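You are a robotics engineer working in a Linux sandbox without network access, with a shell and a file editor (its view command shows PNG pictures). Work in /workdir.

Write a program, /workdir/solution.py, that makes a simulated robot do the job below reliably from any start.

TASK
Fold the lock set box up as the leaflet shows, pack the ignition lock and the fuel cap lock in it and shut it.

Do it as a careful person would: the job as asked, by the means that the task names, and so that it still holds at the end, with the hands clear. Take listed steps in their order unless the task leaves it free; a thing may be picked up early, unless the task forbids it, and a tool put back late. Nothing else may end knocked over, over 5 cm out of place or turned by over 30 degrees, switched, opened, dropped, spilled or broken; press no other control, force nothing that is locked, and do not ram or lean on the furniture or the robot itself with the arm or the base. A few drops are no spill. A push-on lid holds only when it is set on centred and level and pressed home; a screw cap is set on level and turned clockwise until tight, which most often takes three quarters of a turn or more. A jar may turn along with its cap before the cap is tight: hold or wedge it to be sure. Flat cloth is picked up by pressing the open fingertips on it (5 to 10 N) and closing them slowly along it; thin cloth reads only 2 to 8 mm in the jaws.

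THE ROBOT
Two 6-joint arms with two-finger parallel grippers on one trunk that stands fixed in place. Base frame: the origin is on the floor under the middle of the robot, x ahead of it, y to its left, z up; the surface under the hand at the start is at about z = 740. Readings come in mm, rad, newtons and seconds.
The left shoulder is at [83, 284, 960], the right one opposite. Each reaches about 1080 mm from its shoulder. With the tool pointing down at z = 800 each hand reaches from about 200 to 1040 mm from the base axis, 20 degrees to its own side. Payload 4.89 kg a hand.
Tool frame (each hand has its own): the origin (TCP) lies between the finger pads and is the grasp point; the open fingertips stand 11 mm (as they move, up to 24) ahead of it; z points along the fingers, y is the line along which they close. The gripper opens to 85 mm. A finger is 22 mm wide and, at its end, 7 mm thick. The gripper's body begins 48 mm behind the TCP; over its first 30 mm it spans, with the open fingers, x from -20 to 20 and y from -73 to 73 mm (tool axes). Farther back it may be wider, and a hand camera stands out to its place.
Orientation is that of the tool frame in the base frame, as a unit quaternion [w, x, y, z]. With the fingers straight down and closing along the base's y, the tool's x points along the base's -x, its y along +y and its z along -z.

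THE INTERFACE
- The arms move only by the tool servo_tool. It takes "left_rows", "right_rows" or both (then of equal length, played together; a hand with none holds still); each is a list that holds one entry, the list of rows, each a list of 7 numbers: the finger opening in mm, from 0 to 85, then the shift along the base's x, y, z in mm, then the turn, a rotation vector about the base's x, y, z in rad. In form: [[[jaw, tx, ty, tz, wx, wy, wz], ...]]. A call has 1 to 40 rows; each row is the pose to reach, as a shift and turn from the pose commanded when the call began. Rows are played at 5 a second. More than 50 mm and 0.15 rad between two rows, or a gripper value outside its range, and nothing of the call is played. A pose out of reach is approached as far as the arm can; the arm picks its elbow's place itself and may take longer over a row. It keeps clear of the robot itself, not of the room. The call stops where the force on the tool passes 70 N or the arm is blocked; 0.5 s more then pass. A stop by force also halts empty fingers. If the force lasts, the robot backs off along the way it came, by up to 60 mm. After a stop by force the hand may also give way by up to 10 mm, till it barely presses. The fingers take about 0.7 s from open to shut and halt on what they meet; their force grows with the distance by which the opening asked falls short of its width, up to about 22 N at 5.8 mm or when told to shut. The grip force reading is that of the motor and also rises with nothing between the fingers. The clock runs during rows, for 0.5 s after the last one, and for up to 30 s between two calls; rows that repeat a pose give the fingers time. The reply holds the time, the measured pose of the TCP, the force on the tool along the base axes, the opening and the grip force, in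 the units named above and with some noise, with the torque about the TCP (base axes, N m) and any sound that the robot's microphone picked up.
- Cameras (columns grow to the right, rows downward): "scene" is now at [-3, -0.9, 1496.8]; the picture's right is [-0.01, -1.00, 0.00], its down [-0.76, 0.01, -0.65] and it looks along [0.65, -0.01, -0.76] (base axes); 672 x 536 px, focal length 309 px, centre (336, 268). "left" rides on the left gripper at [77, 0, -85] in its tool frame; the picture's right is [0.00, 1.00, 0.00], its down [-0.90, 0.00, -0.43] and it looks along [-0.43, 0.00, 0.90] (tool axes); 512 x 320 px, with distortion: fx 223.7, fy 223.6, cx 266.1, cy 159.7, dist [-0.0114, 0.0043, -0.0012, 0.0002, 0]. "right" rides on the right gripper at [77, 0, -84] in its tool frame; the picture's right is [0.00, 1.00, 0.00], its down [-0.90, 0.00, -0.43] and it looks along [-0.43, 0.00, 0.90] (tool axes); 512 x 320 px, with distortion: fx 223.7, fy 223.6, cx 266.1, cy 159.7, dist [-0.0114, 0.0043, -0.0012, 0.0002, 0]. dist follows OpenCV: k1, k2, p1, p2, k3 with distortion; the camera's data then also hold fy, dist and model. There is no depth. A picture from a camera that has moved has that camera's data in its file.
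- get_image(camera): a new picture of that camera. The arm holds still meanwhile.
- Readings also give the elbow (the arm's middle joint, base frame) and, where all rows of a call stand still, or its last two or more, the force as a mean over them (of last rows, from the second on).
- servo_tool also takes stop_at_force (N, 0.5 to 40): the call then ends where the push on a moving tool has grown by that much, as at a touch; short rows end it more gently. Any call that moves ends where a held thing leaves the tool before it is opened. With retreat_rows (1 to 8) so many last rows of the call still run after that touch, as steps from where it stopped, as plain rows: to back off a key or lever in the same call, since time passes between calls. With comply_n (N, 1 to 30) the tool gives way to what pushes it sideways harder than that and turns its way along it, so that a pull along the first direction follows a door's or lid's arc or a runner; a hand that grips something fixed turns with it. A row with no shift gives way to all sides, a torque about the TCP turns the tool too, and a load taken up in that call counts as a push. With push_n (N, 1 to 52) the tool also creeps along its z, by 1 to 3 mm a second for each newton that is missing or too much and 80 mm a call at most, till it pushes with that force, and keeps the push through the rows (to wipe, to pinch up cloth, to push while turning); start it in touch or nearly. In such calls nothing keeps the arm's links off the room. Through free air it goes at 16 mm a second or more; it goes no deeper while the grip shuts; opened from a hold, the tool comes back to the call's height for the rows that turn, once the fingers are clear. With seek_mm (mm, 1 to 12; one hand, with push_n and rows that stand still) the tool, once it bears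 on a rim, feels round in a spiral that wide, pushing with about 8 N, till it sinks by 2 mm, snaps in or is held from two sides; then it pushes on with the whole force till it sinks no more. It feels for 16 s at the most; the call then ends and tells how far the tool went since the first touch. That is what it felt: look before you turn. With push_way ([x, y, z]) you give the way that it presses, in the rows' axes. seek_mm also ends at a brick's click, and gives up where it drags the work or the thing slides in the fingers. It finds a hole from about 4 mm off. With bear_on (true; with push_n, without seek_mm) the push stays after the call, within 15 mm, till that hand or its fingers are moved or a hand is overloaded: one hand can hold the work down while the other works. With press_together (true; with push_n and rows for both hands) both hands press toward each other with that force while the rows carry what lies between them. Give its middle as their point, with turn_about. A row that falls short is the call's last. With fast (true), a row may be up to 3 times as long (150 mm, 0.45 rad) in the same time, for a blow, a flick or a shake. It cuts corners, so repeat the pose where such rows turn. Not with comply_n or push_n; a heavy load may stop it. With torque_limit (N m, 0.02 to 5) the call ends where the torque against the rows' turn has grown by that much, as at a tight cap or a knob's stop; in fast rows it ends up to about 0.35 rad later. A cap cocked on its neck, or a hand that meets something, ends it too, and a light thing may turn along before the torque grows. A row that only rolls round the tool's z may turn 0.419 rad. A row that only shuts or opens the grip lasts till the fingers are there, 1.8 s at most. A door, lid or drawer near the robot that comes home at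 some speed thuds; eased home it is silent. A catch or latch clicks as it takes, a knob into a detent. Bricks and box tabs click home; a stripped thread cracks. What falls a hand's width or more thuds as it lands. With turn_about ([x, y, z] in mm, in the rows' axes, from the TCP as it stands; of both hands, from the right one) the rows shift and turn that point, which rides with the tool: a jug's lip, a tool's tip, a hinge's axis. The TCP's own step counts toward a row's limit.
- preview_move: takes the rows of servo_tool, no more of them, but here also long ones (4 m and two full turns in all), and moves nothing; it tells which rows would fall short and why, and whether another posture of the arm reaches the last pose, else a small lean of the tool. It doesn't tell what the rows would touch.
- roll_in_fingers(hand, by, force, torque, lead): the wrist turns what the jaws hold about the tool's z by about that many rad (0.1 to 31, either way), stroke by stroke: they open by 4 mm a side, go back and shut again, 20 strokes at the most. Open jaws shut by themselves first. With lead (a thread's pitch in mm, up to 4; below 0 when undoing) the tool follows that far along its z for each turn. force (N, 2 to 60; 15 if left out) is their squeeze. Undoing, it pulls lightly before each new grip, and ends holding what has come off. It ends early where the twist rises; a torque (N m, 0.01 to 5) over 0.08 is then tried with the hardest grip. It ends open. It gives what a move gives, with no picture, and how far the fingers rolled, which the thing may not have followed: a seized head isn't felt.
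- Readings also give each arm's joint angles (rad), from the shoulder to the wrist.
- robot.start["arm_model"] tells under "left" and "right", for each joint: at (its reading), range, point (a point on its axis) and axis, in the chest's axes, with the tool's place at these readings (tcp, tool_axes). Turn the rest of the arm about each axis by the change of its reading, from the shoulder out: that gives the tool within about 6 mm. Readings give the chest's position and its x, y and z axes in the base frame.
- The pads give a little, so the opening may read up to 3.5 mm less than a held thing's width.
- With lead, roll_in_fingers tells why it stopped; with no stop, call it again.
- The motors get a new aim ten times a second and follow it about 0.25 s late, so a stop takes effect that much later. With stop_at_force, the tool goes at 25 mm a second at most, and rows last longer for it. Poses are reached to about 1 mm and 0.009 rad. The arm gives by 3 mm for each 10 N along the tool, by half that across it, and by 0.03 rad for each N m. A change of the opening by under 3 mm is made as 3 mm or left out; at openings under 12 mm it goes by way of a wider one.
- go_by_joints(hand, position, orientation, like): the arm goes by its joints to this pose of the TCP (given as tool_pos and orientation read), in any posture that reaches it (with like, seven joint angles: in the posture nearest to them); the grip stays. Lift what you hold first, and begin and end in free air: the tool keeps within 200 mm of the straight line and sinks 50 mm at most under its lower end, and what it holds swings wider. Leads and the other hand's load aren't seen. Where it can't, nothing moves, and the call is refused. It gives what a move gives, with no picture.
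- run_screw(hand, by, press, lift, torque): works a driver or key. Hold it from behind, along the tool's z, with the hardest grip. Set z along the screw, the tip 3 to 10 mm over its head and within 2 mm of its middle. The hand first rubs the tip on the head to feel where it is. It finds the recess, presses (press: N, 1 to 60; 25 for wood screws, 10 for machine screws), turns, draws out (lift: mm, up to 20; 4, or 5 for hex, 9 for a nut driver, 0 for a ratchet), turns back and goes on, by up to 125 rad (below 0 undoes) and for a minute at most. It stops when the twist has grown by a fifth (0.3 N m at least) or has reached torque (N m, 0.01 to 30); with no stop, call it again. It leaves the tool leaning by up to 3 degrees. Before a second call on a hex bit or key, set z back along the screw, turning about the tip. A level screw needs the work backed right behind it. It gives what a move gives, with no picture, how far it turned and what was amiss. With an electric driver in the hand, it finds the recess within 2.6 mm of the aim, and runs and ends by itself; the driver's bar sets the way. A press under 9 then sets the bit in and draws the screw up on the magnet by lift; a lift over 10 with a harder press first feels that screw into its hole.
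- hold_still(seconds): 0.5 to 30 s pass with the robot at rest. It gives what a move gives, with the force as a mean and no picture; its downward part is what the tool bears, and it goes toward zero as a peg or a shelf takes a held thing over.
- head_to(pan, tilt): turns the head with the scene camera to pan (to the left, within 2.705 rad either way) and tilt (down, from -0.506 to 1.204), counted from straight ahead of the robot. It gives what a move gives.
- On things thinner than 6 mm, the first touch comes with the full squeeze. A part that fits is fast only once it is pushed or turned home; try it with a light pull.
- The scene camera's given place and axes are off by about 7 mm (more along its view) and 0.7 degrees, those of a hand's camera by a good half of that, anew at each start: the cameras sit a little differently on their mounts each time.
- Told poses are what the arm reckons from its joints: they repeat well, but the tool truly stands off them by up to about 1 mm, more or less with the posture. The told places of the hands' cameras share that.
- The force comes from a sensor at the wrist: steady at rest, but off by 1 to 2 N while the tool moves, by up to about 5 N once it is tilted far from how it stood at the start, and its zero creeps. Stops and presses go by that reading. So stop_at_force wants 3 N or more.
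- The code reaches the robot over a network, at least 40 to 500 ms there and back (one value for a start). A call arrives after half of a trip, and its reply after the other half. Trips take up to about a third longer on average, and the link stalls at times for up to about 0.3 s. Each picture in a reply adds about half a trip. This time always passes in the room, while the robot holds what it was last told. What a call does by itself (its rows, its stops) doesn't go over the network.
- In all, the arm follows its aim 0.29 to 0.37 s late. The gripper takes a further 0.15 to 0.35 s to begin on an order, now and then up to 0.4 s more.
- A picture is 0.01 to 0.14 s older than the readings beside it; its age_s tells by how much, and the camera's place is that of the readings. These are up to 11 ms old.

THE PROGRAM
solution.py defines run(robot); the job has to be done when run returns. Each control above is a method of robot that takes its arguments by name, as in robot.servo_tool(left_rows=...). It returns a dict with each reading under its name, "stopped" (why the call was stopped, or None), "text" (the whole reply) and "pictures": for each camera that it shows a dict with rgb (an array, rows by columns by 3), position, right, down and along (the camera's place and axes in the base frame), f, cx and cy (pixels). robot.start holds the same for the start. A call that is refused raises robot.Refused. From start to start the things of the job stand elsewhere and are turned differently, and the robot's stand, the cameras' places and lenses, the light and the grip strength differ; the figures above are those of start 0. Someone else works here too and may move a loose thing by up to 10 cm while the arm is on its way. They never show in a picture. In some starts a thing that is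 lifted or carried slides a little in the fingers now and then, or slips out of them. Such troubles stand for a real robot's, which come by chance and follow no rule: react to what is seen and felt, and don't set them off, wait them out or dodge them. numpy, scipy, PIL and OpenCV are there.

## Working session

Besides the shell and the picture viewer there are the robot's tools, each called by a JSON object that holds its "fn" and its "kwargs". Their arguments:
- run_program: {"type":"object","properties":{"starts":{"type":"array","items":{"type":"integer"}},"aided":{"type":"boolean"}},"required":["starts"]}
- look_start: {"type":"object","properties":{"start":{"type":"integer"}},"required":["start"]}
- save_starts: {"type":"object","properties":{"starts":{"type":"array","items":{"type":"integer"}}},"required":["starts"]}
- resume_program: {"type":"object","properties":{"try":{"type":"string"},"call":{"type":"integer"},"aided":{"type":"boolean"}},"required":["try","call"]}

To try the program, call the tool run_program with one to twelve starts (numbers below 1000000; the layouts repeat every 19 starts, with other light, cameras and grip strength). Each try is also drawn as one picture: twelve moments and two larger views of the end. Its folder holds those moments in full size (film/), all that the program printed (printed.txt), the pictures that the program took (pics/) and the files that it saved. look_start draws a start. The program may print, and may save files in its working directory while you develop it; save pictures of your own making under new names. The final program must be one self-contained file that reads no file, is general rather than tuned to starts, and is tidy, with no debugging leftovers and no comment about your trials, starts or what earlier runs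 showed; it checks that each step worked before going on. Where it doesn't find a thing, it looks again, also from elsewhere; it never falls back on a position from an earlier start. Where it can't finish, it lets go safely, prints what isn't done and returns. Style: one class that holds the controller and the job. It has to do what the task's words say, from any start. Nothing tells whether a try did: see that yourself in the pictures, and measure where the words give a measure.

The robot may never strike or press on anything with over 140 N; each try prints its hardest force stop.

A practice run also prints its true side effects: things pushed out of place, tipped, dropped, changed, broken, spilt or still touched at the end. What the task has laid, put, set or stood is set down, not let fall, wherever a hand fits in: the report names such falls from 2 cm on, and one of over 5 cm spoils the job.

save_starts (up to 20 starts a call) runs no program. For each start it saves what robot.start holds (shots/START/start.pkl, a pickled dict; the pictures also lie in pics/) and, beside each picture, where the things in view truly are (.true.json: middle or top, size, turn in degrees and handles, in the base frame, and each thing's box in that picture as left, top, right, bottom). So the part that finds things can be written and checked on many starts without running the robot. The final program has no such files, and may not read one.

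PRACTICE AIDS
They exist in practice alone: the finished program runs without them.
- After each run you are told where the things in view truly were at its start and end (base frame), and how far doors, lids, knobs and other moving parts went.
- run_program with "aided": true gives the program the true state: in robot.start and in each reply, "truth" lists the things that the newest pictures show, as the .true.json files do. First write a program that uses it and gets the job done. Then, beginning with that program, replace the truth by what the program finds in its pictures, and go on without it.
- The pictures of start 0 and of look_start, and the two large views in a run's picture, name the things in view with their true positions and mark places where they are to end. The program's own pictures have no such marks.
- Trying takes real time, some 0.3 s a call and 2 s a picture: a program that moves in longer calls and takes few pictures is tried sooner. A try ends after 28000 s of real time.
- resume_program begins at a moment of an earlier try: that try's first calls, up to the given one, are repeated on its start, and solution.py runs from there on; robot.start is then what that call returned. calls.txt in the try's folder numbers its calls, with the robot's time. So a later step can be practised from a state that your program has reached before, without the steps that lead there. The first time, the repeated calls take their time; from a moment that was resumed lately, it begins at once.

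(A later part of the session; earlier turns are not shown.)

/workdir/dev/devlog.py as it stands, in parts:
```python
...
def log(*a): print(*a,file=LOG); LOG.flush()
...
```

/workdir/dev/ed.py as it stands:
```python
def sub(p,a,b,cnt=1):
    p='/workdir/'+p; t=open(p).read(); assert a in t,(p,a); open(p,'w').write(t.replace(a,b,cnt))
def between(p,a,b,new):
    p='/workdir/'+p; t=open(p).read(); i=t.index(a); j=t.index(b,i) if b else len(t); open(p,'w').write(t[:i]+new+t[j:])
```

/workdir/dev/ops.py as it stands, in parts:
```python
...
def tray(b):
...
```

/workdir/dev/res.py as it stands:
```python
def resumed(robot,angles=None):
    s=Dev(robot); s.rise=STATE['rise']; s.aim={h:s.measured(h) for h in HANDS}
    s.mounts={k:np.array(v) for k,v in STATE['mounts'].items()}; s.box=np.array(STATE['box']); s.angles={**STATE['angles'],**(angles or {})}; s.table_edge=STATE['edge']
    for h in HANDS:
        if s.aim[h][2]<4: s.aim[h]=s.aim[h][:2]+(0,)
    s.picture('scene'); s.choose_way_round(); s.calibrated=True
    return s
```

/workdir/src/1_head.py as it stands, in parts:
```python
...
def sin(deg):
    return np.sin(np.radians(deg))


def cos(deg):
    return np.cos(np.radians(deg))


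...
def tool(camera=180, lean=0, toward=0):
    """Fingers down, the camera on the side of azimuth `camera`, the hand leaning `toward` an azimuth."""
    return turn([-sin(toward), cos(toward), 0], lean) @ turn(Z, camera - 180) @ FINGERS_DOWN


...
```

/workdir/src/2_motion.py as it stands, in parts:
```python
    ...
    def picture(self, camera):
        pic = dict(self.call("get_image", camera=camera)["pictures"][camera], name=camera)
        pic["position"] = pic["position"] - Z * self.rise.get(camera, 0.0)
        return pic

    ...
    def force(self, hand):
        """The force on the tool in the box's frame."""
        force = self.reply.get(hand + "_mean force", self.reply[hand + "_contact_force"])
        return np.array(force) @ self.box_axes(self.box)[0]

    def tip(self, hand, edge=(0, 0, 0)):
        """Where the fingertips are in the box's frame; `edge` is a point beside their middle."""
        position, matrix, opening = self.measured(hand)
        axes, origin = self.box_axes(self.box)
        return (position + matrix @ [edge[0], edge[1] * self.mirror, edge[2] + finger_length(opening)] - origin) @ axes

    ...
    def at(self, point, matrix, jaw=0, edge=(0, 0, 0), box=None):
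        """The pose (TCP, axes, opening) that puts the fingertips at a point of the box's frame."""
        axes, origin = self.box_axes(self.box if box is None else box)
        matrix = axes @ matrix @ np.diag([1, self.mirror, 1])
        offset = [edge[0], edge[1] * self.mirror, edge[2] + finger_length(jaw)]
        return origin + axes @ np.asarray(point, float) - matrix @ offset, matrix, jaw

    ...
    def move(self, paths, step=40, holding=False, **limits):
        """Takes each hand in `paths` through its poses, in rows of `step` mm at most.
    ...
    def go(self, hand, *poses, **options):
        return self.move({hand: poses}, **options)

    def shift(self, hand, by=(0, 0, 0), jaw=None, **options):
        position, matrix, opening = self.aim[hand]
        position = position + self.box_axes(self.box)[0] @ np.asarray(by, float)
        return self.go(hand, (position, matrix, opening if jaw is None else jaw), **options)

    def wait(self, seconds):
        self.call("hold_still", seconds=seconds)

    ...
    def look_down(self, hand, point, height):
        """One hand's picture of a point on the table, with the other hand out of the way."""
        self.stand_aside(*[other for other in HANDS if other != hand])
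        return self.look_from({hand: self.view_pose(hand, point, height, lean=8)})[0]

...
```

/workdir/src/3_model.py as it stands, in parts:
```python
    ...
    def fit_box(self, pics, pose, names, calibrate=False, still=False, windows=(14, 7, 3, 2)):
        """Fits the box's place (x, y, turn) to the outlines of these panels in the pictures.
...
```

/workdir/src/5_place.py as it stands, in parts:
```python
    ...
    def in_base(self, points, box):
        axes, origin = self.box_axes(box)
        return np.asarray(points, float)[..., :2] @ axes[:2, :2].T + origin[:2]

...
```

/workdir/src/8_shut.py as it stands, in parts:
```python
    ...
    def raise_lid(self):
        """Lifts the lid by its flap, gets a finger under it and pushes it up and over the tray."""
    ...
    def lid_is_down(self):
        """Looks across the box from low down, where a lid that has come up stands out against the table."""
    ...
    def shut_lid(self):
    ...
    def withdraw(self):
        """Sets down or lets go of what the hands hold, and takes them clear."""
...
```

```bash
cd /workdir; ./lg "Lf|Rf|Lb|Rb|Ls|Rs|F|T|I" | cut -c1-170 | head -90
```

```text
/workdir/runs/042_start5
1 resumed:1349 PIC scene box(-1.6,-1.5,0.0) Fl=49 Lw=96 Rw=96 ign[681 -67 760] fue[755 -64 759]
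2 raise_lid:1147<shut_lid F[-91.2 -35.8 60.5]f[0 0 2]w0 box(-1.6,-1.5,0.1) Fl=49 Rw=96
3 raise_lid:1148<shut_lid F[-90.2 -35.4 53.6]f[-3 0 25]w0 box(-1.6,-1.5,0.1) Fl=49 Rw=96
4 raise_lid:1156<shut_lid L[-0.5 259.2 19.3]f[0 0 -1]w28 F[-89.9 -35.4 53.5]f[-2 2 25]w0 box(-1.4,-1.3,-0.0) Fl=49 Lw=96 Rw=96
5 raise_lid:1157<shut_lid L[-0.3 257.6 18.9]f[-1 -1 -1]w3 F[-89.9 -35.4 53.5]f[-2 0 24]w0 box(-1.4,-1.3,-0.0) Fl=50 Lw=96 Rw=96
6 raise_lid:1158<shut_lid F[-89.7 -35.2 53.5]f[-1 2 24]w0 box(-1.1,-1.3,-0.3) B=52 Fl=48 Lid=10 Lw=96 Rw=96
7 raise_lid:1159<shut_lid F[-89.6 -35.3 53.5]f[-1 1 24]w0 box(-0.8,-1.2,-0.0) B=52 Fl=48 Lid=10 Lw=96 Rw=96
8 raise_lid:1160<shut_lid L[-0.3 227.3 106.5]f[-1 -2 -2]w3 F[-89.7 -35.3 53.5]f[-1 1 24]w0 box(-0.8,-1.2,-0.0) B=27 Fl=50 Lid=2 Lw=96 Rw=96
9 raise_lid:1161<shut_lid L[-0.5 228.7 106.9]f[0 0 -1]w36 F[-89.7 -35.4 53.5]f[-1 1 24]w0 box(-0.8,-1.2,-0.0) B=22 Fl=49 Lw=96 Rw=96
10 raise_lid:1162<shut_lid F[-89.7 -35.4 53.5]f[0 1 24]w0 box(-0.8,-1.2,-0.0) B=22 Fl=49 Lw=96 Rw=96
11 raise_lid:1170<shut_lid L[-0.6 280.1 39.7]f[-1 0 -1]w0 F[-89.7 -35.5 53.5]f[-1 1 25]w0 box(-0.8,-1.3,0.2) B=22 Fl=49 Lw=96 Rw=96
12 raise_lid:1171<shut_lid L[-0.3 226.7 19.6]f[-1 0 -1]w0 F[-89.7 -35.5 53.5]f[-1 2 24]w0 box(-0.8,-1.3,0.2) B=22 Fl=49 Lw=96 Rw=96
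13 raise_lid:1172<shut_lid F[-89.8 -35.6 53.5]f[-1 0 24]w0 box(-0.8,-1.3,0.2) B=84 Fl=49 Lid=9 Lw=96 Rw=96
14 raise_lid:1173<shut_lid F[-89.6 -35.7 53.5]f[-1 1 24]w0 box(-0.8,-1.3,0.2) B=90 Fl=49 Lid=44 Lw=96 Rw=96
15 raise_lid:1175<shut_lid F[-30. -260.3 90.5]f[-1 0 2]w0 box(-0.8,-1.7,0.0) B=90 Fl=49 Lid=44 Lw=96 Rw=96
16 tuck_lid:1195<tuck2 L[0.2 2.4 117.2]f[0 1 -1]w0 F[-29.9 -260.5 90.1]f[0 -1 1]w0 box(-0.8,-1.7,0.1) B=90 Fl=49 Lid=45 Lw=96 Rw=96
17 tuck_lid:1196<tuck2 L[-0.1 -17.7 89.7]f[-1 2 0]w0 F[-30. -260.5 90.1]f[0 -1 2]w0 box(-0.8,-1.7,0.1) B=90 Fl=49 Lid=65 Lw=96 Rw=96
18 tuck_lid:1197<tuck2 L[-0.2 -17.9 89.6]f[0 0 0]w0 box(-0.8,-1.7,0.1) B=90 Fl=49 Lid=65 Lw=96 Rw=96
19 tuck_lid:1198<tuck2 L[-0.2 -17.7 89.6]f[0 1 0]w0 F[0.6 -102.1 80.6]f[-1 0 1]w0 box(-0.8,-1.7,0.1) B=90 Fl=49 Lid=65 Lw=96 Rw=96
20 tuck_lid:1201<tuck2 L[-0.2 -17.7 89.6]f[0 1 0]w0 F[0.6 -102.3 80.7]f[0 0 1]w0 box(-0.8,-1.7,0.1) B=90 Fl=49 Lid=65 Lw=96 Rw=96
21 tuck_lid:1203<tuck2 L[-0.1 -19.8 84.4]f[-1 1 0]w0 F[0.3 -102.6 73. ]f[-1 -1 1]w0 box(-0.8,-1.9,0.1) B=90 Fl=49 Lid=68 Lw=96 Rw=96
22 tuck_lid:1203<tuck2 L[-0.3 -21.2 79.6]f[-1 0 1]w0 F[0.3 -105. 70.1]f[0 1 1]w0 box(-0.8,-1.9,0.1) B=90 Fl=49 Lid=72 Lw=96 Rw=96
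23 tuck_lid:1203<tuck2 L[-0.2 -22.9 75.2]f[0 1 0]w0 F[0.2 -105.7 70.1]f[0 0 1]w0 box(-0.8,-1.9,0.1) B=90 Fl=49 Lid=75 Lw=96 Rw=96
24 tuck_lid:1203<tuck2 L[-0.2 -24. 70.7]f[0 1 1]w0 F[0.3 -108.1 70.3]f[0 0 1]w0 box(-0.8,-1.9,0.1) B=90 Fl=49 Lid=78 Lw=96 Rw=96
25 tuck_lid:1206<tuck2 L[-0.2 -23.8 70.5]f[0 2 1]w0 F[0.3 -170.3 75.2]f[-1 0 0]w0 box(-0.8,-1.9,0.1) B=90 Fl=49 Lid=78 Lw=96 Rw=96
26 tuck_lid:1207<tuck2 L[0.1 -26.5 54.1]f[-4 2 14]w0 F[-0.1 -170.1 75.7]f[-1 0 0]w0 box(-0.8,-1.9,0.1) B=90 Fl=8 Lid=88 Lw=96 Rw=96
27 tuck_lid:1208<tuck2 L[0.3 -26.7 54.1]f[-4 2 14]w0 F[-0. -170.1 75.7]f[-1 0 0]w0 box(-0.8,-1.9,0.1) B=90 Fl=8 Lid=88 Lw=96 Rw=96
28 tuck_lid:1210<tuck2 L[-0.2 -26. 67.3]f[0 1 -1]w0 F[0.2 -170.1 75.4]f[-1 0 0]w0 box(-0.8,-2.1,0.1) B=90 Fl=24 Lid=80 Lw=96 Rw=96
29 tuck_lid:1211<tuck2 F[0.3 -170.1 75.4]f[-1 0 0]w0 box(-0.8,-2.1,0.1) B=76 Fl=26 Lid=58 Lw=96 Rw=96
home True
30 stand_aside:258<lid_is_down F[0.5 -170. 75.1]f[0 0 1]w0 box(-0.8,-2.0,0.1) Fl=27 Lid=52 Lw=96 Rw=96
31 look_from:271<lid_is_down box(-0.9,-2.2,-0.0) B=50 Fl=27 Lid=50 Lw=96 Rw=96
32 look_from:272<lid_is_down PIC right box(-0.9,-2.2,-0.0) B=50 Fl=27 Lid=50 Lw=96 Rw=96 ign[681 -67 760] fue[756 -64 759]
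   # lid_is_down False 10712 
33 stand_aside:258<look_down box(-0.9,-2.2,-0.0) B=50 Fl=27 Lid=50 Lw=96 Rw=96
34 look_from:271<look_down box(-0.8,-2.0,0.1) Fl=27 Lid=50 Lw=96 Rw=96
35 look_from:272<look_down PIC right box(-0.8,-2.0,0.1) Fl=27 Lid=50 Lw=96 Rw=96 ign[681 -67 760] fue[756 -64 759]
   # fit_box [[713.1, -67.0, 0.6], 0.99]  
36 raise_lid:1147<shut_lid F[-91.5 -35.4 60.9]f[-1 -1 2]w0 box(-0.7,-1.8,-0.3) B=49 Fl=27 Lid=50 Lw=96
37 raise_lid:1148<shut_lid F[-90.7 -35.3 53.3]f[-4 0 25]w0 box(-0.7,-1.8,-0.3) B=49 Fl=27 Lid=50 Lw=96
38 raise_lid:1170<shut_lid L[-0.7 278.8 39.5]f[-2 0 -1]w0 F[-90.2 -35.4 53.3]f[-3 1 25]w0 box(-0.7,-1.8,-0.3) B=49 Fl=27 Lid=50 Lw=96
39 raise_lid:1171<shut_lid L[-0.4 226.7 19.5]f[-2 0 -2]w0 F[-90.2 -35.6 53.6]f[-2 1 25]w0 box(-0.7,-1.9,-0.4) B=49 Fl=27 Lid=50 Lw=96
40 raise_lid:1172<shut_lid F[-90. -35.7 53.6]f[-1 0 24]w0 box(-0.5,-1.9,-0.4) B=52 Fl=27 Lid=52 Lw=96 Rw=96
41 raise_lid:1173<shut_lid F[-89.6 -37.4 53.4]f[-1 -4 23]w0 box(5.6,-17.8,-8.8) B=66 Fl=27 Lid=60 Lw=96 Rw=95
42 raise_lid:1175<shut_lid F[-29.7 -260.2 91.1]f[-1 0 2]w0 box(-0.3,-33.6,-9.1) B=68 Fl=27 Lid=59 Lw=96 Rw=95
43 tuck_lid:1195<tuck2 L[0.3 3. 116.6]f[0 0 -1]w0 F[-30. -260.2 90.6]f[-1 0 2]w0 box(-0.7,-34.6,-9.1) B=70 Fl=27 Lid=58 Lw=96 Rw=95
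44 tuck_lid:1196<tuck2 L[2. -14.7 99. ]f[1 6 16]w0 F[-30.5 -260.1 90.9]f[0 0 2]w0 box(0.3,-57.2,-6.5) B=72 Fl=27 Lid=58 Lw=96 Rw=94
45 tuck_lid:1197<tuck2 L[0.5 -16.1 90.6]f[0 3 3]w0 box(0.3,-57.3,-6.5) B=77 Fl=6 Lid=59 Lw=96 Rw=96
46 tuck_lid:1198<tuck2 L[0.6 -15.6 93.5]f[-2 6 9]w0 F[-0.5 -63.4 69.1]f[1 -5 0]w0 box(0.3,-57.0,-6.4) B=79 Fl=130 Lid=52 Lw=96 Rw=96
47 tuck_lid:1201<tuck2 L[0.6 -15.8 93.5]f[-2 6 9]w0 F[-0.6 -63.3 69.1]f[1 -5 1]w0 box(0.3,-57.0,-6.4) B=79 Fl=130 Lid=52 Lw=96 Rw=96
48 tuck_lid:1203<tuck2 L[0.4 -18.3 89.3]f[-2 4 9]w0 F[-0.4 -62.7 62.9]f[-1 -3 1]w0 box(0.5,-57.3,-6.1) B=77 Fl=139 Lid=60 Lw=96 Rw=96
49 tuck_lid:1203<tuck2 L[0.4 -20.3 87.6]f[-3 4 14]w0 F[-0.4 -65.5 59.9]f[0 -2 -1]w0 box(0.5,-57.3,-6.1) B=78 Fl=138 Lid=60 Lw=96 Rw=95
50 tuck_lid:1203<tuck2 L[1.3 -21.2 84.8]f[-1 3 18]w0 F[0. -66.3 59.5]f[-1 -2 -2]w0 box(0.5,-57.3,-6.1) B=80 Fl=143 Lid=61 Lw=95 Rw=95
51 tuck_lid:1203<tuck2 L[1. -22.8 82.3]f[-2 4 22]w0 F[-0.4 -69. 59.4]f[0 -4 -4]w0 box(0.6,-57.3,-6.1) B=81 Fl=146 Lid=62 Lw=94 Rw=94
52 tuck_lid:1201<tuck2 L[0.2 -16.7 88.7]f[-1 1 -1]w0 F[0.1 -68.4 59.7]f[0 -1 1]w0 box(0.7,-57.3,-6.1) B=78 Fl=129 Lid=59 Lw=94 Rw=94
53 tuck_lid:1203<tuck2 L[-0.1 -18.5 87.6]f[-2 3 5]w0 F[0.1 -59.4 62.3]f[0 -3 -2]w0 box(1.0,-57.3,-6.1) B=78 Fl=146 Lid=60 Lw=94 Rw=94
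54 tuck_lid:1203<tuck2 L[-0.2 -19.8 86.5]f[-3 3 11]w0 F[-0.1 -61.7 60.5]f[0 -4 0]w0 box(1.0,-57.6,-6.0) B=79 Fl=145 Lid=61 Lw=93 Rw=93
55 tuck_lid:1203<tuck2 L[0.2 -21.2 84.3]f[-4 5 17]w0 F[-0.8 -62.4 59.2]f[1 -3 -3]w0 box(1.0,-57.6,-6.0) B=80 Fl=150 Lid=61 Lw=93 Rw=93
56 tuck_lid:1203<tuck2 L[0.6 -22.9 83.1]f[-6 6 24]w0 F[-0.9 -65.3 57.3]f[0 -6 -5]w0 box(1.2,-57.5,-6.2) B=81 Fl=149 Lid=62 Lw=92 Rw=92
57 tuck_lid:1201<tuck2 L[-0.1 -16.5 88.9]f[-1 2 -1]w0 F[0.1 -64.2 59.7]f[0 -1 1]w0 box(1.5,-57.3,-6.1) B=78 Fl=135 Lid=59 Lw=92 Rw=92
58 tuck_lid:1203<tuck2 L[0.2 -17.7 87.8]f[-2 4 5]w0 F[-0.1 -55.6 61.9]f[1 -3 -2]w0 box(1.5,-57.7,-6.1) B=78 Fl=152 Lid=60 Lw=92 Rw=92
59 tuck_lid:1203<tuck2 L[-0.2 -19.6 86.5]f[-3 4 12]w0 F[-0.1 -57.6 60. ]f[0 -3 -1]w0 box(1.5,-57.7,-6.1) B=79 Fl=152 Lid=60 Lw=92 Rw=92
60 tuck_lid:1203<tuck2 L[-0.2 -20.5 85.8]f[-5 6 19]w0 F[-0.5 -58.8 58.8]f[1 -6 -4]w0 box(1.8,-57.7,-6.1) B=79 Fl=152 Lid=61 Lw=91 Rw=92
61 tuck_lid:1203<tuck2 L[0.2 -22.2 84.9]f[-7 7 26]w0 F[-0.8 -61.3 57.2]f[0 -6 -6]w0 box(2.0,-57.7,-6.1) B=80 Fl=151 Lid=61 Lw=91 Rw=92
62 tuck_lid:1206<tuck2 L[-0.1 -23.1 70. ]f[0 1 0]w0 F[-0.2 -130.3 65.3]f[0 0 1]w0 box(2.3,-58.0,-5.6) B=84 Fl=91 Lid=70 Lw=90 Rw=91
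63 tuck_lid:1207<tuck2 L[0.1 -24.9 63.6]f[-2 2 2]w0 F[-0.1 -130. 65.1]f[0 0 1]w0 box(2.3,-58.0,-5.6) B=86 Fl=90 Lid=77 Lw=90 Rw=91 STOP stopped in row 7 (left hand): the 
64 tuck_lid:1208<tuck2 L[0.1 -25.3 63.6]f[-1 2 2]w0 F[-0.1 -130. 65.1]f[0 0 1]w0 box(2.6,-58.0,-6.0) B=86 Fl=90 Lid=76 Lw=90 Rw=91
65 tuck_lid:1210<tuck2 L[0.1 -25.7 82.5]f[0 0 -1]w0 F[-0.1 -130.1 65. ]f[0 0 1]w0 box(2.6,-58.0,-6.0) B=82 Fl=90 Lid=63 Lw=90 Rw=91
66 tuck_lid:1211<tuck2 F[-0.1 -130. 65. ]f[0 0 1]w0 box(2.5,-57.8,-6.0) B=52 Fl=90 Lid=52 Lw=90 Rw=91
home False
67 stand_aside:258<lid_is_down F[-0.2 -129.8 65. ]f[0 -1 1]w0 box(2.3,-57.8,-5.9) Fl=90 Lid=52 Rw=91
68 look_from:271<lid_is_down box(3.3,-57.4,-6.5) B=42 Fl=73 Lid=37 Lw=90 Rw=91
69 look_from:272<lid_is_down PIC right box(3.3,-57.4,-6.5) B=42 Fl=73 Lid=37 Lw=90 Rw=91 ign[686 -118 760] fue[760 -124 759]
   # lid_is_down False 18640 
70 stand_aside:258<look_down box(3.3,-57.4,-6.5) B=42 Fl=73 Lid=37 Lw=90 Rw=91
71 look_from:271<look_down box(10.5,-54.0,-10.9) B=43 Fl=73 Lid=40 Lw=90 Rw=91
72 look_from:272<look_down PIC right box(10.5,-54.0,-10.9) B=43 Fl=73 Lid=40 Lw=90 Rw=91 ign[694 -112 760] fue[768 -124 759]
   # fit_box [[732.0, -66.7, -5.9], 0.21]  
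73 raise_lid:1147<shut_lid F[-91.2 -34.8 60.1]f[-1 -1 2]w0 box(10.6,-54.2,-10.9) B=43 Fl=73 Lid=40 Lw=90
74 raise_lid:1148<shut_lid F[-90.5 -35. 50.8]f[-2 0 18]w0 box(10.6,-54.2,-10.9) B=43 Fl=73 Lid=40 Lw=90
75 raise_lid:1170<shut_lid L[-0.5 279.3 39.5]f[-2 0 -1]w0 F[-91.4 -35.2 44.1]f[-1 0 6]w0 box(12.1,-54.2,-10.9) B=43 Fl=73 Lid=40 Lw=90
76 raise_lid:1171<shut_lid L[-0.6 225.9 18.6]f[-2 0 -2]w0 F[-91.3 -35.1 44.1]f[-1 1 5]w0 box(12.1,-54.2,-10.9) B=43 Fl=73 Lid=40 Lw=90
77 raise_lid:1172<shut_lid F[-91.3 -35.1 44. ]f[0 0 5]w0 box(12.1,-54.2,-10.9) B=43 Fl=73 Lid=42 Lw=90 Rw=91
78 raise_lid:1173<shut_lid F[-91.3 -35.2 44. ]f[0 0 5]w0 box(12.1,-54.2,-10.9) B=60 Fl=73 Lid=61 Lw=90 Rw=91
79 raise_lid:1175<shut_lid F[-29.7 -259.1 89.8]f[0 -1 2]w0 box(12.1,-54.3,-11.0) B=61 Fl=73 Lid=60 Lw=90 Rw=91
80 tuck_lid:1195<tuck2 L[0.1 1.4 117.8]f[0 0 -1]w0 F[-29.7 -259.2 89.8]f[0 -1 1]w0 box(12.1,-54.3,-11.0) B=62 Fl=73 Lid=60 Lw=90 Rw=91
81 tuck_lid:1196<tuck2 L[-0.1 -18.3 89.8]f[0 2 1]w0 F[-29.8 -259.1 90. ]f[0 -1 2]w0 box(17.6,-83.2,-1.9) B=63 Fl=73 Lid=61 Lw=90 Rw=90
82 tuck_lid:1197<tuck2 L[0.2 -17.1 92.2]f[-2 6 5]w0 box(17.0,-91.3,-2.1) B=60 Fl=98 Lid=56 Lw=90 Rw=90
83 tuck_lid:1198<tuck2 L[-0.2 -18. 90. ]f[-2 3 1]w0 F[-0.3 -61.2 70.6]f[-1 -2 0]w0 box(17.0,-91.8,-2.3) B=58 Fl=132 Lid=61 Lw=90 Rw=90
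```

```bash
cd /workdir; ./sl 035_start5 "raise_lid" 40 "Lf|Rf|Lb|Rb|Ls|Rs|F|T|I"; ls runs/042_start5 runs/042_start5/pics
```

```text
243 raise_lid:1120<shut_lid F[-91.7 -34.9 60. ]f[0 0 2]w0 box(-1.7,-1.3,0.0) Fl=49 Rw=96
244 raise_lid:1121<shut_lid F[-90.5 -34.8 53.4]f[-4 0 25]w0 box(-1.7,-1.3,0.0) Fl=49 Rw=96
245 raise_lid:1129<shut_lid L[-1. 259.1 19.9]f[-1 0 -1]w28 F[-90.1 -34.8 53.4]f[-2 2 24]w0 box(-1.4,-1.2,-0.1) Fl=49 Lw=96 Rw=96
246 raise_lid:1130<shut_lid L[-0.7 258.2 19.2]f[-1 -1 0]w3 F[-90.1 -34.8 53.4]f[-2 1 24]w0 box(-1.4,-1.2,-0.1) Fl=50 Lw=96 Rw=96
247 raise_lid:1131<shut_lid F[-90. -34.6 53.5]f[-2 3 25]w0 box(-0.9,-1.0,-0.1) B=52 Fl=48 Lid=10 Lw=96 Rw=96
248 raise_lid:1132<shut_lid F[-89.8 -34.8 53.4]f[-2 2 25]w0 box(-0.9,-1.0,-0.1) B=52 Fl=48 Lid=10 Lw=96 Rw=96
249 raise_lid:1133<shut_lid L[-0.6 227.9 106.4]f[-1 -3 -2]w3 F[-89.6 -34.9 53.4]f[-1 0 24]w0 box(-0.9,-1.0,-0.1) B=26 Fl=50 Lid=2 Lw=96 Rw=96
250 raise_lid:1134<shut_lid L[-0.9 229.3 106.9]f[0 0 -1]w36 F[-89.6 -34.9 53.4]f[-1 1 24]w0 box(-0.9,-1.0,-0.1) B=22 Fl=49 Lw=96 Rw=96
251 raise_lid:1135<shut_lid F[-89.6 -34.9 53.4]f[-1 0 24]w0 box(-0.9,-1.0,-0.1) B=22 Fl=49 Lw=96 Rw=96
252 raise_lid:1143<shut_lid L[-0.8 280.1 40.8]f[-1 0 -1]w0 F[-89.6 -35.1 53.4]f[-1 1 25]w0 box(-0.9,-1.2,0.2) B=22 Fl=49 Lw=96 Rw=96
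253 raise_lid:1144<shut_lid L[-0.3 227.5 20.5]f[-1 0 -1]w0 F[-89.5 -35. 53.4]f[0 1 24]w0 box(-0.9,-1.2,0.2) B=22 Fl=49 Lw=96 Rw=96
254 raise_lid:1145<shut_lid F[-89.8 -35.1 53.4]f[-1 0 24]w0 box(-0.6,-1.2,0.2) B=84 Fl=49 Lid=9 Lw=96 Rw=96
255 raise_lid:1146<shut_lid F[-89.7 -35.2 53.4]f[-2 0 24]w0 box(-0.6,-1.2,0.2) B=90 Fl=49 Lid=43 Lw=96 Rw=96
256 raise_lid:1148<shut_lid F[-29.9 -259.9 90.2]f[0 0 1]w0 box(-0.9,-1.5,0.0) B=90 Fl=49 Lid=43 Lw=96 Rw=96
257 tuck_lid:1168<shut_lid L[0. 3.6 118.3]f[-1 1 0]w0 F[-29.9 -260. 90. ]f[0 0 2]w0 box(-0.9,-1.5,0.0) B=90 Fl=49 Lid=44 Lw=96 Rw=96
258 tuck_lid:1169<shut_lid L[-0.1 -16.4 89.7]f[-1 2 1]w0 F[-30. -260. 90.]f[0 0 1]w0 box(-0.9,-1.5,0.0) B=90 Fl=49 Lid=65 Lw=96 Rw=96
259 tuck_lid:1170<shut_lid L[-0.2 -16.4 89.7]f[-1 1 1]w0 F[-0.4 -109.2 78.8]f[0 -1 0]w0 box(-0.9,-1.5,0.0) B=90 Fl=49 Lid=65 Lw=96 Rw=96
260 tuck_lid:1171<shut_lid L[0.2 -14.1 95.6]f[-5 9 12]w0 F[0. -63.2 64.6]f[3 -7 -4]w0 box(-0.7,-1.9,0.0) B=90 Fl=104 Lid=60 Lw=96 Rw=96
261 tuck_lid:1174<shut_lid L[0.2 -14.2 95.6]f[-5 9 12]w0 F[0. -63.1 64.6]f[3 -7 -4]w0 box(-0.7,-2.3,0.0) B=90 Fl=105 Lid=60 Lw=96 Rw=96
262 tuck_lid:1176<shut_lid L[0.3 -16.9 92.1]f[-3 8 13]w0 F[-0.2 -64.2 58.5]f[3 -5 -4]w0 box(-0.7,-2.3,0.0) B=90 Fl=106 Lid=63 Lw=96 Rw=96
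263 tuck_lid:1176<shut_lid L[0.4 -19.8 81.4]f[-1 3 2]w0 F[-0.6 -65. 58.7]f[0 -3 0]w0 box(-0.5,-2.9,-0.1) B=90 Fl=109 Lid=71 Lw=96 Rw=96
264 tuck_lid:1176<shut_lid L[0.1 -20.9 76.7]f[1 3 3]w0 F[0.1 -66.1 59.1]f[1 -4 1]w0 box(-0.5,-2.9,-0.1) B=90 Fl=108 Lid=74 Lw=96 Rw=96
265 tuck_lid:1176<shut_lid L[0.2 -21.9 72.6]f[-2 4 4]w0 F[-0.6 -68.6 58.8]f[0 -5 1]w0 box(-0.5,-2.9,-0.1) B=89 Fl=101 Lid=77 Lw=96 Rw=96
266 tuck_lid:1179<shut_lid L[0.2 -22.9 71.2]f[0 2 1]w0 F[-0.1 -129. 64.6]f[0 0 1]w0 box(-0.5,-2.9,-0.1) B=89 Fl=96 Lid=79 Lw=96 Rw=96
267 tuck_lid:1180<shut_lid L[-0.6 -25.9 48.4]f[0 1 1]w0 F[-0.1 -129.4 64.6]f[0 0 1]w0 box(-0.5,-2.9,-0.1) B=88 Fl=86 Lid=94 Lw=96 Rw=96
268 tuck_lid:1181<shut_lid L[-0.7 -25.8 48.4]f[0 0 1]w0 F[-0.1 -129.4 64.6]f[0 0 1]w0 box(-0.5,-2.9,-0.1) B=88 Fl=86 Lid=94 Lw=96 Rw=96
269 tuck_lid:1183<shut_lid L[-0.6 -25.3 67.7]f[0 0 -2]w0 F[-0. -129.4 64.5]f[0 0 1]w0 box(-0.5,-2.9,-0.1) B=88 Fl=86 Lid=94 Lw=96 Rw=96
270 tuck_lid:1184<shut_lid F[-0.1 -129.4 64.5]f[0 0 1]w0 box(-0.5,-2.9,-0.1) B=88 Fl=86 Lid=94 Lw=96 Rw=96
271 stand_aside:252<lid_is_down F[-0.1 -129.2 64.4]f[-1 0 0]w0 box(-0.5,-2.9,-0.1) B=88 Fl=86 Lid=94 Lw=96 Rw=96
272 look_from:265<lid_is_down box(-0.4,-3.1,-0.3) B=88 Fl=86 Lid=94 Lw=96
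273 look_from:266<lid_is_down PIC right box(-0.4,-3.1,-0.3) B=88 Fl=86 Lid=94 Lw=96 ign[682 -68 760] fue[756 -66 759]
   # lid_is_down True 0 
274 stand_aside:252<withdraw box(-0.3,-3.1,-0.3) 
time 596.3
275 PIC scene box(-0.3,-3.1,-0.3) ign[682 -68 760] fue[756 -66 759]
runs/042_start5:
calls.txt
film
film.png
log.txt
pics
printed.txt
shots.json
solution.py

runs/042_start5/pics:
283_left.json
283_left.png
284_scene.json
284_scene.png
317_right.json
317_right.png
320_right.json
320_right.png
356_right.json
356_right.png
359_right.json
359_right.png
390_right.json
390_right.png
393_right.json
393_right.png
419_right.json
419_right.png
422_right.json
422_right.png
424_scene.json
424_scene.png
```

```bash
cd /workdir; cat > /tmp/e.py <<'EOF'
exec(open('/workdir/dev/ed.py').read())
p='/workdir/src/8_shut.py'
between(p,'    def raise_lid(self):','    def lid_is_down(self):','''    def raise_lid(self):
        """Lifts the flat lid by its flap, gets a finger under it and pushes it up and over the tray."""
        hand, flap = self.lid_hand, self.angles["flap"]

        def on_flap(a, jaw, out=22):
            b, z = 176 + out * cos(flap), out * sin(flap)
            point = (0, 69 + b * cos(a) - z * sin(a), 1.5 + b * sin(a) + z * cos(a))
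            return self.at(point, tool(180, flap - 90 + a, -90))[:2] + (jaw,)

        self.go(hand, on_flap(0, 28, 100), on_flap(0, 28))
        self.go(hand, on_flap(0, 0))
        self.go(hand, *[on_flap(a, 0) for a in range(4, 61, 4)])
        self.wait(3)
        self.go(hand, *[on_flap(a, 0) for a in range(56, 27, -4)])
        self.go(hand, on_flap(28, 36))
        self.go(hand, on_flap(28, 36, 70))

        def under(a):
            radius = 176 + a / 45
            return self.at((0, 69 + radius * cos(a), 1.5 + radius * sin(a)), tool(-90, np.clip(75 - a, 0, 52), 90),
                           edge=(11, 0, -25))

        low = tool(-90, 50, 90)
        self.go(hand, self.at((0, 310, 170), tool()), self.at((0, 310, 100), low), self.at((0, 280, 40), low))
        self.go(hand, under(14))
        self.go(hand, *[under(a) for a in range(18, 91, 3)])
        self.go(hand, *[self.at(self.lid_point(a, 104 + (a - 90) / 9), tool(-90), edge=(11, 0, 0))
                        for a in range(93, 136, 3)])
        self.go(hand, self.on_lid(135))

    def right_lid(self):
        """Brings a lid that has sprung half open back over the tray. The back wall has to stand first,
        or the wings catch on the ears."""
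        hand, low = self.lid_hand, tool(180, 50, 90)
        self.go(hand, self.at((0, 260, 200), tool()), self.at((0, 240, 60), low), self.at((0, 150, 14), low))
        self.go(hand, *[self.at((0, 71 + 42 * cos(a), 1.5 + 42 * sin(a)), low) for a in range(20, 91, 5)])
        self.go(hand, self.at(self.lid_point(135, 8), low), self.at(self.lid_point(150, 25), low), self.on_lid(150), step=4)

    @staticmethod
    def lid_point(angle, radius):
        """A point on the lid's outer face when the back wall stands and the lid has turned by `angle` in all."""
        return 0, 69 + radius * cos(angle) + 1.5 * sin(angle), 49.5 + radius * sin(angle) - 1.5 * cos(angle)

    def on_lid(self, angle):
        return self.at(self.lid_point(angle, 95), tool(180, 20, 90))

    def tuck_lid(self):
        """Lowers the lid while the other hand guides the flap in behind the front wall, and presses it home.

        True if the lid went all the way down."""
        hand, guide = self.lid_hand, self.front_hand

        def on_flap(b, z):
            return self.at((0, b, z), tool(-90, 30, -90), edge=(-11, 0, 0))

        self.go(hand, self.on_lid(150), self.on_lid(156), step=5)
        self.go(guide, on_flap(-150, 140), on_flap(-85, 135))
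        self.go(guide, *[on_flap(-48 + 26 * cos(a), 101.5 + 26 * sin(a)) for a in range(150, 261, 10)], step=6)
        before = self.force(hand)
        for push in (0, 4, 8):
            self.go(hand, self.on_lid(156), step=3)
            for a, b, z in ((159, -53, 68), (162, -55, 65), (165, -56, 65), (168, -58, 65)):
                self.move({hand: [self.on_lid(a)], guide: [on_flap(b + push, z)]}, step=3)
            if (self.force(hand) - before)[2] < 7:
                break
        self.go(guide, on_flap(-90, 70), on_flap(-120, 70))
        self.go(hand, *[self.on_lid(a) for a in range(170, 183, 2)], stop_at_force=20)
        self.wait(5)
        home = self.tip(hand)[2] < 55
        self.shift(hand, (0, 0, 20), step=4)
        self.shift(hand, (0, 0, 80))
        return home

''')
between(p,'    def shut_lid(self):','    # ------------------------------------------------------------------ the job','''    def shut_lid(self):
        holder, holding = self.front_hand, tool(180, 50, -90)
        for bring_over in (self.raise_lid, self.right_lid, self.right_lid):
            self.go(holder, self.at((-91.5, -35, 110), holding), self.at((-91.5, -35, 60), holding))
            self.go(holder, self.at((-91.5, -35, 44), holding), step=3)
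            bring_over()
            self.go(holder, self.at((-91.5, -40, 60), holding), self.at((-91.5, -120, 90), holding),
                    self.at((-30, -260, 90), holding))
            home = self.tuck_lid()
            if self.lid_is_down() and home:
                return
            self.angles.update({"back": 50, "lid": 50, "flap": 35})
            pic = self.look_down(holder, self.in_base((0, -70), self.box), 310)
            self.box, agreement = self.fit_box([pic], self.box, ["tray"], windows=(30, 14, 7, 3, 2))
            if agreement < 0.4:
                break
        raise RuntimeError("the lid does not stay down")

''')
EOF
python3 /tmp/e.py; cat dev/ed.py; ./rx 035_start5 241
```

```text
def sub(p,a,b,cnt=1):
    p='/workdir/'+p; t=open(p).read(); assert a in t,(p,a); open(p,'w').write(t.replace(a,b,cnt))
def between(p,a,b,new):
    p='/workdir/'+p; t=open(p).read(); i=t.index(a); j=t.index(b,i) if b else len(t); open(p,'w').write(t[:i]+new+t[j:])
1362 solution.pyTraceback (most recent call last):
  File "/tmp/e.py", line 3, in <module>
    between(p,'    def raise_lid(self):','    def lid_is_down(self):','''    def raise_lid(self):
    ~~~~~~~^^^^^^^^^^^^^^^^^^^^^^^^^^^^^^^^^^^^^^^^^^^^^^^^^^^^^^^^^^^^^^^^^^^^^^^^^^^^^^^^^^^^^^
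            """Lifts the flat lid by its flap, gets a finger under it and pushes it up and over the tray."""
            ^^^^^^^^^^^^^^^^^^^^^^^^^^^^^^^^^^^^^^^^^^^^^^^^^^^^^^^^^^^^^^^^^^^^^^^^^^^^^^^^^^^^^^^^^^^^^^^^
    ...<70 lines>...
    
    
    ''')
    ^^^^
  File "<string>", line 4, in between
FileNotFoundError: [Errno 2] No such file or directory: '/workdir//workdir/src/8_shut.py'
```

```bash
cd /workdir; sed -i "s#p='/workdir/src/8_shut.py'#p='src/8_shut.py'#" /tmp/e.py; python3 /tmp/e.py; ./rx 035_start5 241
```

```text
1369 solution.py
```

{"fn": "resume_program", "kwargs": {"try": "035_start5", "call": 241, "aided": true}}

```text
start 5: the program ran to its end; ended at 723 s after 87 calls; force stops 0; side effects: none; picture: runs/043_start5/film.png
truly, at the start (base frame, mm): lock set box middle [702.0, 6.0, 741.0], turned 27.0 degrees; ignition lock middle [724.0, -413.0, 757.0], turned 21.0 degrees; lock set box inside top [701.0, 8.0, 743.0], turned 27.0 degrees; fuel cap lock middle [917.0, 188.0, 756.0], turned -107.0 degrees; lock set box lid flap middle [582.0, 242.0, 741.0], turned to 0.0 degrees (shut 90.0, open 0.0); lock set box lid middle [620.0, 168.0, 741.0], turned to -0.0 degrees (shut 90.0, open 0.0); lock set box left lid wing middle [525.0, 123.0, 741.0], turned to 0.0 degrees (shut 90.0, open 0.0); lock set box right lid wing middle [712.0, 218.0, 741.0], turned to 0.0 degrees (shut 90.0, open 0.0); lock set box back wall middle [660.0, 90.0, 741.0], turned to -0.0 degrees (shut 90.0, open 0.0); lock set box left back ear middle [557.0, 37.0, 741.0], turned to 0.0 degrees (shut 90.0, open 0.0); lock set box right back ear middle [763.0, 141.0, 741.0], turned to 0.0 degrees (shut 90.0, open 0.0); lock set box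 left front ear middle [642.0, -131.0, 741.0], turned to -0.0 degrees (shut 90.0, open 0.0); lock set box left side middle [599.0, -46.0, 741.0], turned to 0.0 degrees (shut 90.0, open 0.0); lock set box inner wall middle [769.0, -125.0, 741.0], turned to -0.0 degrees (shut 90.0, open 0.0); lock set box wall top middle [757.0, -101.0, 741.0], turned to -0.0 degrees (shut 90.0, open 0.0); lock set box right side middle [805.0, 59.0, 741.0], turned to 0.0 degrees (shut 90.0, open 0.0)
truly, at the end (base frame, mm): lock set box middle [719.0, -57.0, 741.0], turned -6.0 degrees; ignition lock middle [688.0, -53.0, 760.0], turned 44.0 degrees; lock set box inside top [719.0, -55.0, 743.0], turned -6.0 degrees; fuel cap lock middle [762.0, -59.0, 759.0], turned -114.0 degrees
truly, parts that move: lock set box lid flap turns from 90 (shut) to 0 (open) degrees: 0 at the start, -20.2 to 50.2 on the way, 1.3 at the end; lock set box lid turns from 90 (shut) to 0 (open) degrees: -0 at the start, -0.1 to 92 on the way, 55.6 at the end; lock set box left lid wing turns from 90 (shut) to 0 (open) degrees: 0 at the start, 0 to 96.4 on the way, 91.2 at the end; lock set box right lid wing turns from 90 (shut) to 0 (open) degrees: 0 at the start, 0 to 95.9 on the way, 94.2 at the end; lock set box back wall turns from 90 (shut) to 0 (open) degrees: -0 at the start, -0 to 90.5 on the way, 51.9 at the end; lock set box left back ear turns from 90 (shut) to 0 (open) degrees: 0 at the start, 0 to 90 on the way, 87.1 at the end; lock set box right back ear turns from 90 (shut) to 0 (open) degrees: 0 at the start, 0 to 90 on the way, 86.5 at the end; lock set box left front ear turns from 90 (shut) to 0 (open) degrees: -0 at the start, -0 to 89.6 on the way, 89.6 at the end
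```

```bash
cd /workdir; ./lg "Lf|Rf|Lb|Rb|Ls|Rs|F|T|I|Lw|Rw" | cut -c1-170 | sed -n '30,66p'
```

```text
29 tuck_lid:1213<tuck2 F[0.2 -169.8 75.1]f[0 0 1]w0 box(-0.8,-1.9,0.1) B=76 Fl=26 Lid=58
home True
30 stand_aside:258<lid_is_down F[0.1 -170.2 75.1]f[0 -1 1]w0 box(-0.8,-2.0,0.1) Fl=27 Lid=52
31 look_from:271<lid_is_down box(-0.9,-1.9,0.0) B=50 Fl=27 Lid=50
32 look_from:272<lid_is_down PIC right box(-0.9,-1.9,0.0) B=50 Fl=27 Lid=50 ign[681 -67 760] fue[756 -65 759]
   # lid_is_down False 10720 
33 stand_aside:258<look_down box(-0.9,-1.9,0.0) B=50 Fl=27 Lid=50
34 look_from:271<look_down box(-0.8,-1.8,0.1) Fl=27 Lid=49
35 look_from:272<look_down PIC right box(-0.8,-1.8,0.1) Fl=27 Lid=49 ign[681 -67 760] fue[756 -65 759]
   # fit_box [[713.3, -67.0, 0.5], 0.97]  
36 shut_lid:1230 F[-91.5 -35.7 60.5]f[0 -1 2]w0 box(-1.0,-1.4,-0.2) B=49 Fl=27 Lid=49
37 shut_lid:1231 F[-90.2 -35.4 53.5]f[-2 0 25]w0 box(-1.0,-1.4,-0.2) B=49 Fl=27 Lid=49
38 right_lid:1177<shut_lid L[0.1 149.3 13.5]f[-1 0 -1]w0 F[-90.1 -35.5 53.5]f[-1 2 24]w0 box(-1.0,-1.6,-0.2) B=49 Lid=49
39 right_lid:1178<shut_lid L[0.1 70.7 43. ]f[0 2 -1]w0 F[-90. -35.5 53.5]f[-1 0 24]w0 box(-1.0,-1.9,-0.3) B=90 Fl=27 Lid=49
40 right_lid:1179<shut_lid L[1.1 -10.6 99.7]f[0 9 3]w0 F[-89.5 -35.9 53.5]f[0 -1 23]w0 box(2.2,-7.1,-3.2) B=90 Fl=27 Lid=56
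41 shut_lid:1233 L[0.9 -13. 97.7]f[-1 1 -1]w0 F[-30. -260.5 90.9]f[0 0 1]w0 box(2.0,-9.2,-3.4) B=83 Fl=27 Lid=66
42 tuck_lid:1198<tuck2 L[0.7 -18.1 88.9]f[0 1 0]w0 F[-30.1 -260. 90.7]f[-1 0 1]w0 box(1.9,-9.1,-3.3) B=85 Fl=27 Lid=71
43 tuck_lid:1199<tuck2 L[0.7 -18.1 89. ]f[0 0 0]w0 box(1.9,-9.1,-3.3) B=84 Fl=27 Lid=71
44 tuck_lid:1200<tuck2 L[0.7 -18.2 88.9]f[0 0 -1]w0 F[0.3 -63.2 70.9]f[0 -3 3]w0 box(2.0,10.8,-3.9) B=86 Fl=48 Lid=79
45 tuck_lid:1203<tuck2 L[0.7 -18.1 88.9]f[0 0 -1]w0 F[0.3 -63.1 70.8]f[0 -3 2]w0 box(2.0,10.8,-3.9) B=86 Fl=48 Lid=79
46 tuck_lid:1205<tuck2 L[0.6 -20.3 84.4]f[0 1 -1]w0 F[0.2 -63.1 63.3]f[0 -2 2]w0 box(2.6,12.0,-3.7) B=86 Fl=47 Lid=82
47 tuck_lid:1205<tuck2 L[0.8 -21.4 79.8]f[0 0 -1]w0 F[0.1 -64.7 60.3]f[0 0 2]w0 box(2.6,12.0,-3.7) B=86 Fl=40 Lid=84
48 tuck_lid:1205<tuck2 L[0.5 -23.4 74.4]f[0 1 -1]w0 F[0.1 -65.8 59.9]f[0 0 0]w0 box(2.6,12.0,-3.7) B=86 Fl=40 Lid=83
49 tuck_lid:1205<tuck2 L[0.6 -24.4 70.4]f[0 0 0]w0 F[0. -68. 60.1]f[0 0 0]w0 box(2.6,12.0,-3.7) B=87 Fl=38 Lid=84
50 tuck_lid:1208<tuck2 L[0.6 -24.2 70. ]f[0 1 0]w0 F[0.3 -130.8 65. ]f[0 0 0]w0 box(2.6,12.0,-3.7) B=87 Fl=36 Lid=84
51 tuck_lid:1209<tuck2 L[0.6 -26.5 53.6]f[-3 1 12]w0 F[-0.1 -130.1 65. ]f[0 1 1]w0 box(2.6,12.0,-3.7) B=88 Fl=-5 Lid=91
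52 tuck_lid:1210<tuck2 L[0.6 -26.7 52.6]f[-3 1 11]w0 F[0. -130.1 65. ]f[0 1 1]w0 box(2.6,12.0,-3.7) B=87 Fl=-20 Lid=92
53 tuck_lid:1212<tuck2 L[0.4 -26.9 67.4]f[0 0 -1]w0 F[0.2 -130.1 64.8]f[0 0 0]w0 box(2.6,12.0,-3.7) B=87 Fl=-1 Lid=85
54 tuck_lid:1213<tuck2 F[0.2 -130.1 64.7]f[0 1 1]w0 box(2.6,12.0,-3.7) B=80 Fl=2 Lid=60
home True
55 stand_aside:258<lid_is_down F[0.1 -130. 65.1]f[1 0 0]w0 box(2.5,12.0,-3.6) Fl=2 Lid=55
56 look_from:271<lid_is_down box(2.6,12.0,-3.7) B=52 Fl=2 Lid=55
57 look_from:272<lid_is_down PIC right box(2.6,12.0,-3.7) B=52 Fl=2 Lid=55 ign[685 -52 760] fue[759 -54 759]
   # lid_is_down False 10800 
58 stand_aside:258<look_down box(2.6,12.0,-3.7) B=52 Fl=2 Lid=55
59 look_from:271<look_down box(2.5,12.0,-3.6) Fl=2 Lid=55
60 look_from:272<look_down PIC right box(2.5,12.0,-3.6) Fl=2 Lid=55 ign[685 -52 760] fue[759 -54 759]
```

```bash
cd /workdir; cat > /tmp/e.py <<'EOF'
exec(open('/workdir/dev/ed.py').read())
p='src/8_shut.py'
sub(p,'''        def on_flap(b, z):
            return self.at((0, b, z), tool(-90, 30, -90), edge=(-11, 0, 0))
''','''        def on_flap(b, z, lean=30):
            return self.at((0, b, z), tool(-90, lean, -90), edge=(-11, 0, 0))
''')
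sub(p,'''        self.go(guide, on_flap(-150, 140), on_flap(-85, 135))
        self.go(guide, *[on_flap(-48 + 26 * cos(a), 101.5 + 26 * sin(a)) for a in range(150, 261, 10)], step=6)
''','''        self.go(guide, on_flap(-150, 135, 45), on_flap(-105, 119, 60))
        self.go(guide, on_flap(-80, 104, 60), step=4)
        self.go(guide, on_flap(-71, 95, 60), step=4)
        self.go(guide, on_flap(-63, 87, 55), step=4)
        self.go(guide, on_flap(-52, 75), step=4)
''')
sub(p,'''        self.go(hand, self.at(self.lid_point(135, 8), low), self.at(self.lid_point(150, 25), low), self.on_lid(150), step=4)
''','''        self.go(hand, self.at((0, 72, 58), low), self.at(self.lid_point(133, 40), low), self.on_lid(145), step=4)
''')
EOF
python3 /tmp/e.py; cp dev/exp.py dev/exp_miss.py; cat > dev/exp.py <<'EOF'
def run(robot):
    s=resumed(robot)
    try: s.shut_lid()
    except Exception: log(traceback.format_exc())
    s.withdraw(); s.picture('scene')
EOF
./rx 035_start5 241
```

```text
1365 solution.py
```

{"fn": "resume_program", "kwargs": {"try": "035_start5", "call": 241, "aided": true}}

```text
start 5: the program ran to its end; ended at 729 s after 96 calls; force stops 0; side effects: none; picture: runs/044_start5/film.png
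truly, at the start (base frame, mm): lock set box middle [702.0, 6.0, 741.0], turned 27.0 degrees; ignition lock middle [724.0, -413.0, 757.0], turned 21.0 degrees; lock set box inside top [701.0, 8.0, 743.0], turned 27.0 degrees; fuel cap lock middle [917.0, 188.0, 756.0], turned -107.0 degrees; lock set box lid flap middle [582.0, 242.0, 741.0], turned to 0.0 degrees (shut 90.0, open 0.0); lock set box lid middle [620.0, 168.0, 741.0], turned to -0.0 degrees (shut 90.0, open 0.0); lock set box left lid wing middle [525.0, 123.0, 741.0], turned to 0.0 degrees (shut 90.0, open 0.0); lock set box right lid wing middle [712.0, 218.0, 741.0], turned to 0.0 degrees (shut 90.0, open 0.0); lock set box back wall middle [660.0, 90.0, 741.0], turned to -0.0 degrees (shut 90.0, open 0.0); lock set box left back ear middle [557.0, 37.0, 741.0], turned to 0.0 degrees (shut 90.0, open 0.0); lock set box right back ear middle [763.0, 141.0, 741.0], turned to 0.0 degrees (shut 90.0, open 0.0); lock set box left front ear middle [642.0, -131.0, 741.0], turned to -0.0 degrees (shut 90.0, open 0.0); lock set box left side middle [599.0, -46.0, 741.0], turned to 0.0 degrees (shut 90.0, open 0.0); lock set box inner wall middle [769.0, -125.0, 741.0], turned to -0.0 degrees (shut 90.0, open 0.0); lock set box wall top middle [757.0, -101.0, 741.0], turned to -0.0 degrees (shut 90.0, open 0.0); lock set box right side middle [805.0, 59.0, 741.0], turned to 0.0 degrees (shut 90.0, open 0.0)
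truly, at the end (base frame, mm): lock set box middle [713.0, -29.0, 741.0], turned 0.0 degrees; ignition lock middle [683.0, -28.0, 760.0], turned 50.0 degrees; lock set box inside top [713.0, -27.0, 743.0], turned 0.0 degrees; fuel cap lock middle [757.0, -27.0, 759.0], turned -108.0 degrees
truly, parts that move: lock set box lid flap turns from 90 (shut) to 0 (open) degrees: 0 at the start, -21.9 to 69.1 on the way, -0.5 at the end; lock set box lid turns from 90 (shut) to 0 (open) degrees: -0 at the start, -0.1 to 92 on the way, 55.5 at the end; lock set box left lid wing turns from 90 (shut) to 0 (open) degrees: 0 at the start, 0 to 96.4 on the way, 95.5 at the end; lock set box right lid wing turns from 90 (shut) to 0 (open) degrees: 0 at the start, 0 to 95.9 on the way, 94 at the end; lock set box back wall turns from 90 (shut) to 0 (open) degrees: -0 at the start, -0 to 90.5 on the way, 51.7 at the end; lock set box left back ear turns from 90 (shut) to 0 (open) degrees: 0 at the start, 0 to 90 on the way, 88.2 at the end; lock set box right back ear turns from 90 (shut) to 0 (open) degrees: 0 at the start, 0 to 90.1 on the way, 86.4 at the end; lock set box left front ear turns from 90 (shut) to 0 (open) degrees: -0 at the start, -0 to 89.6 on the way, 89.6 at the end
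```

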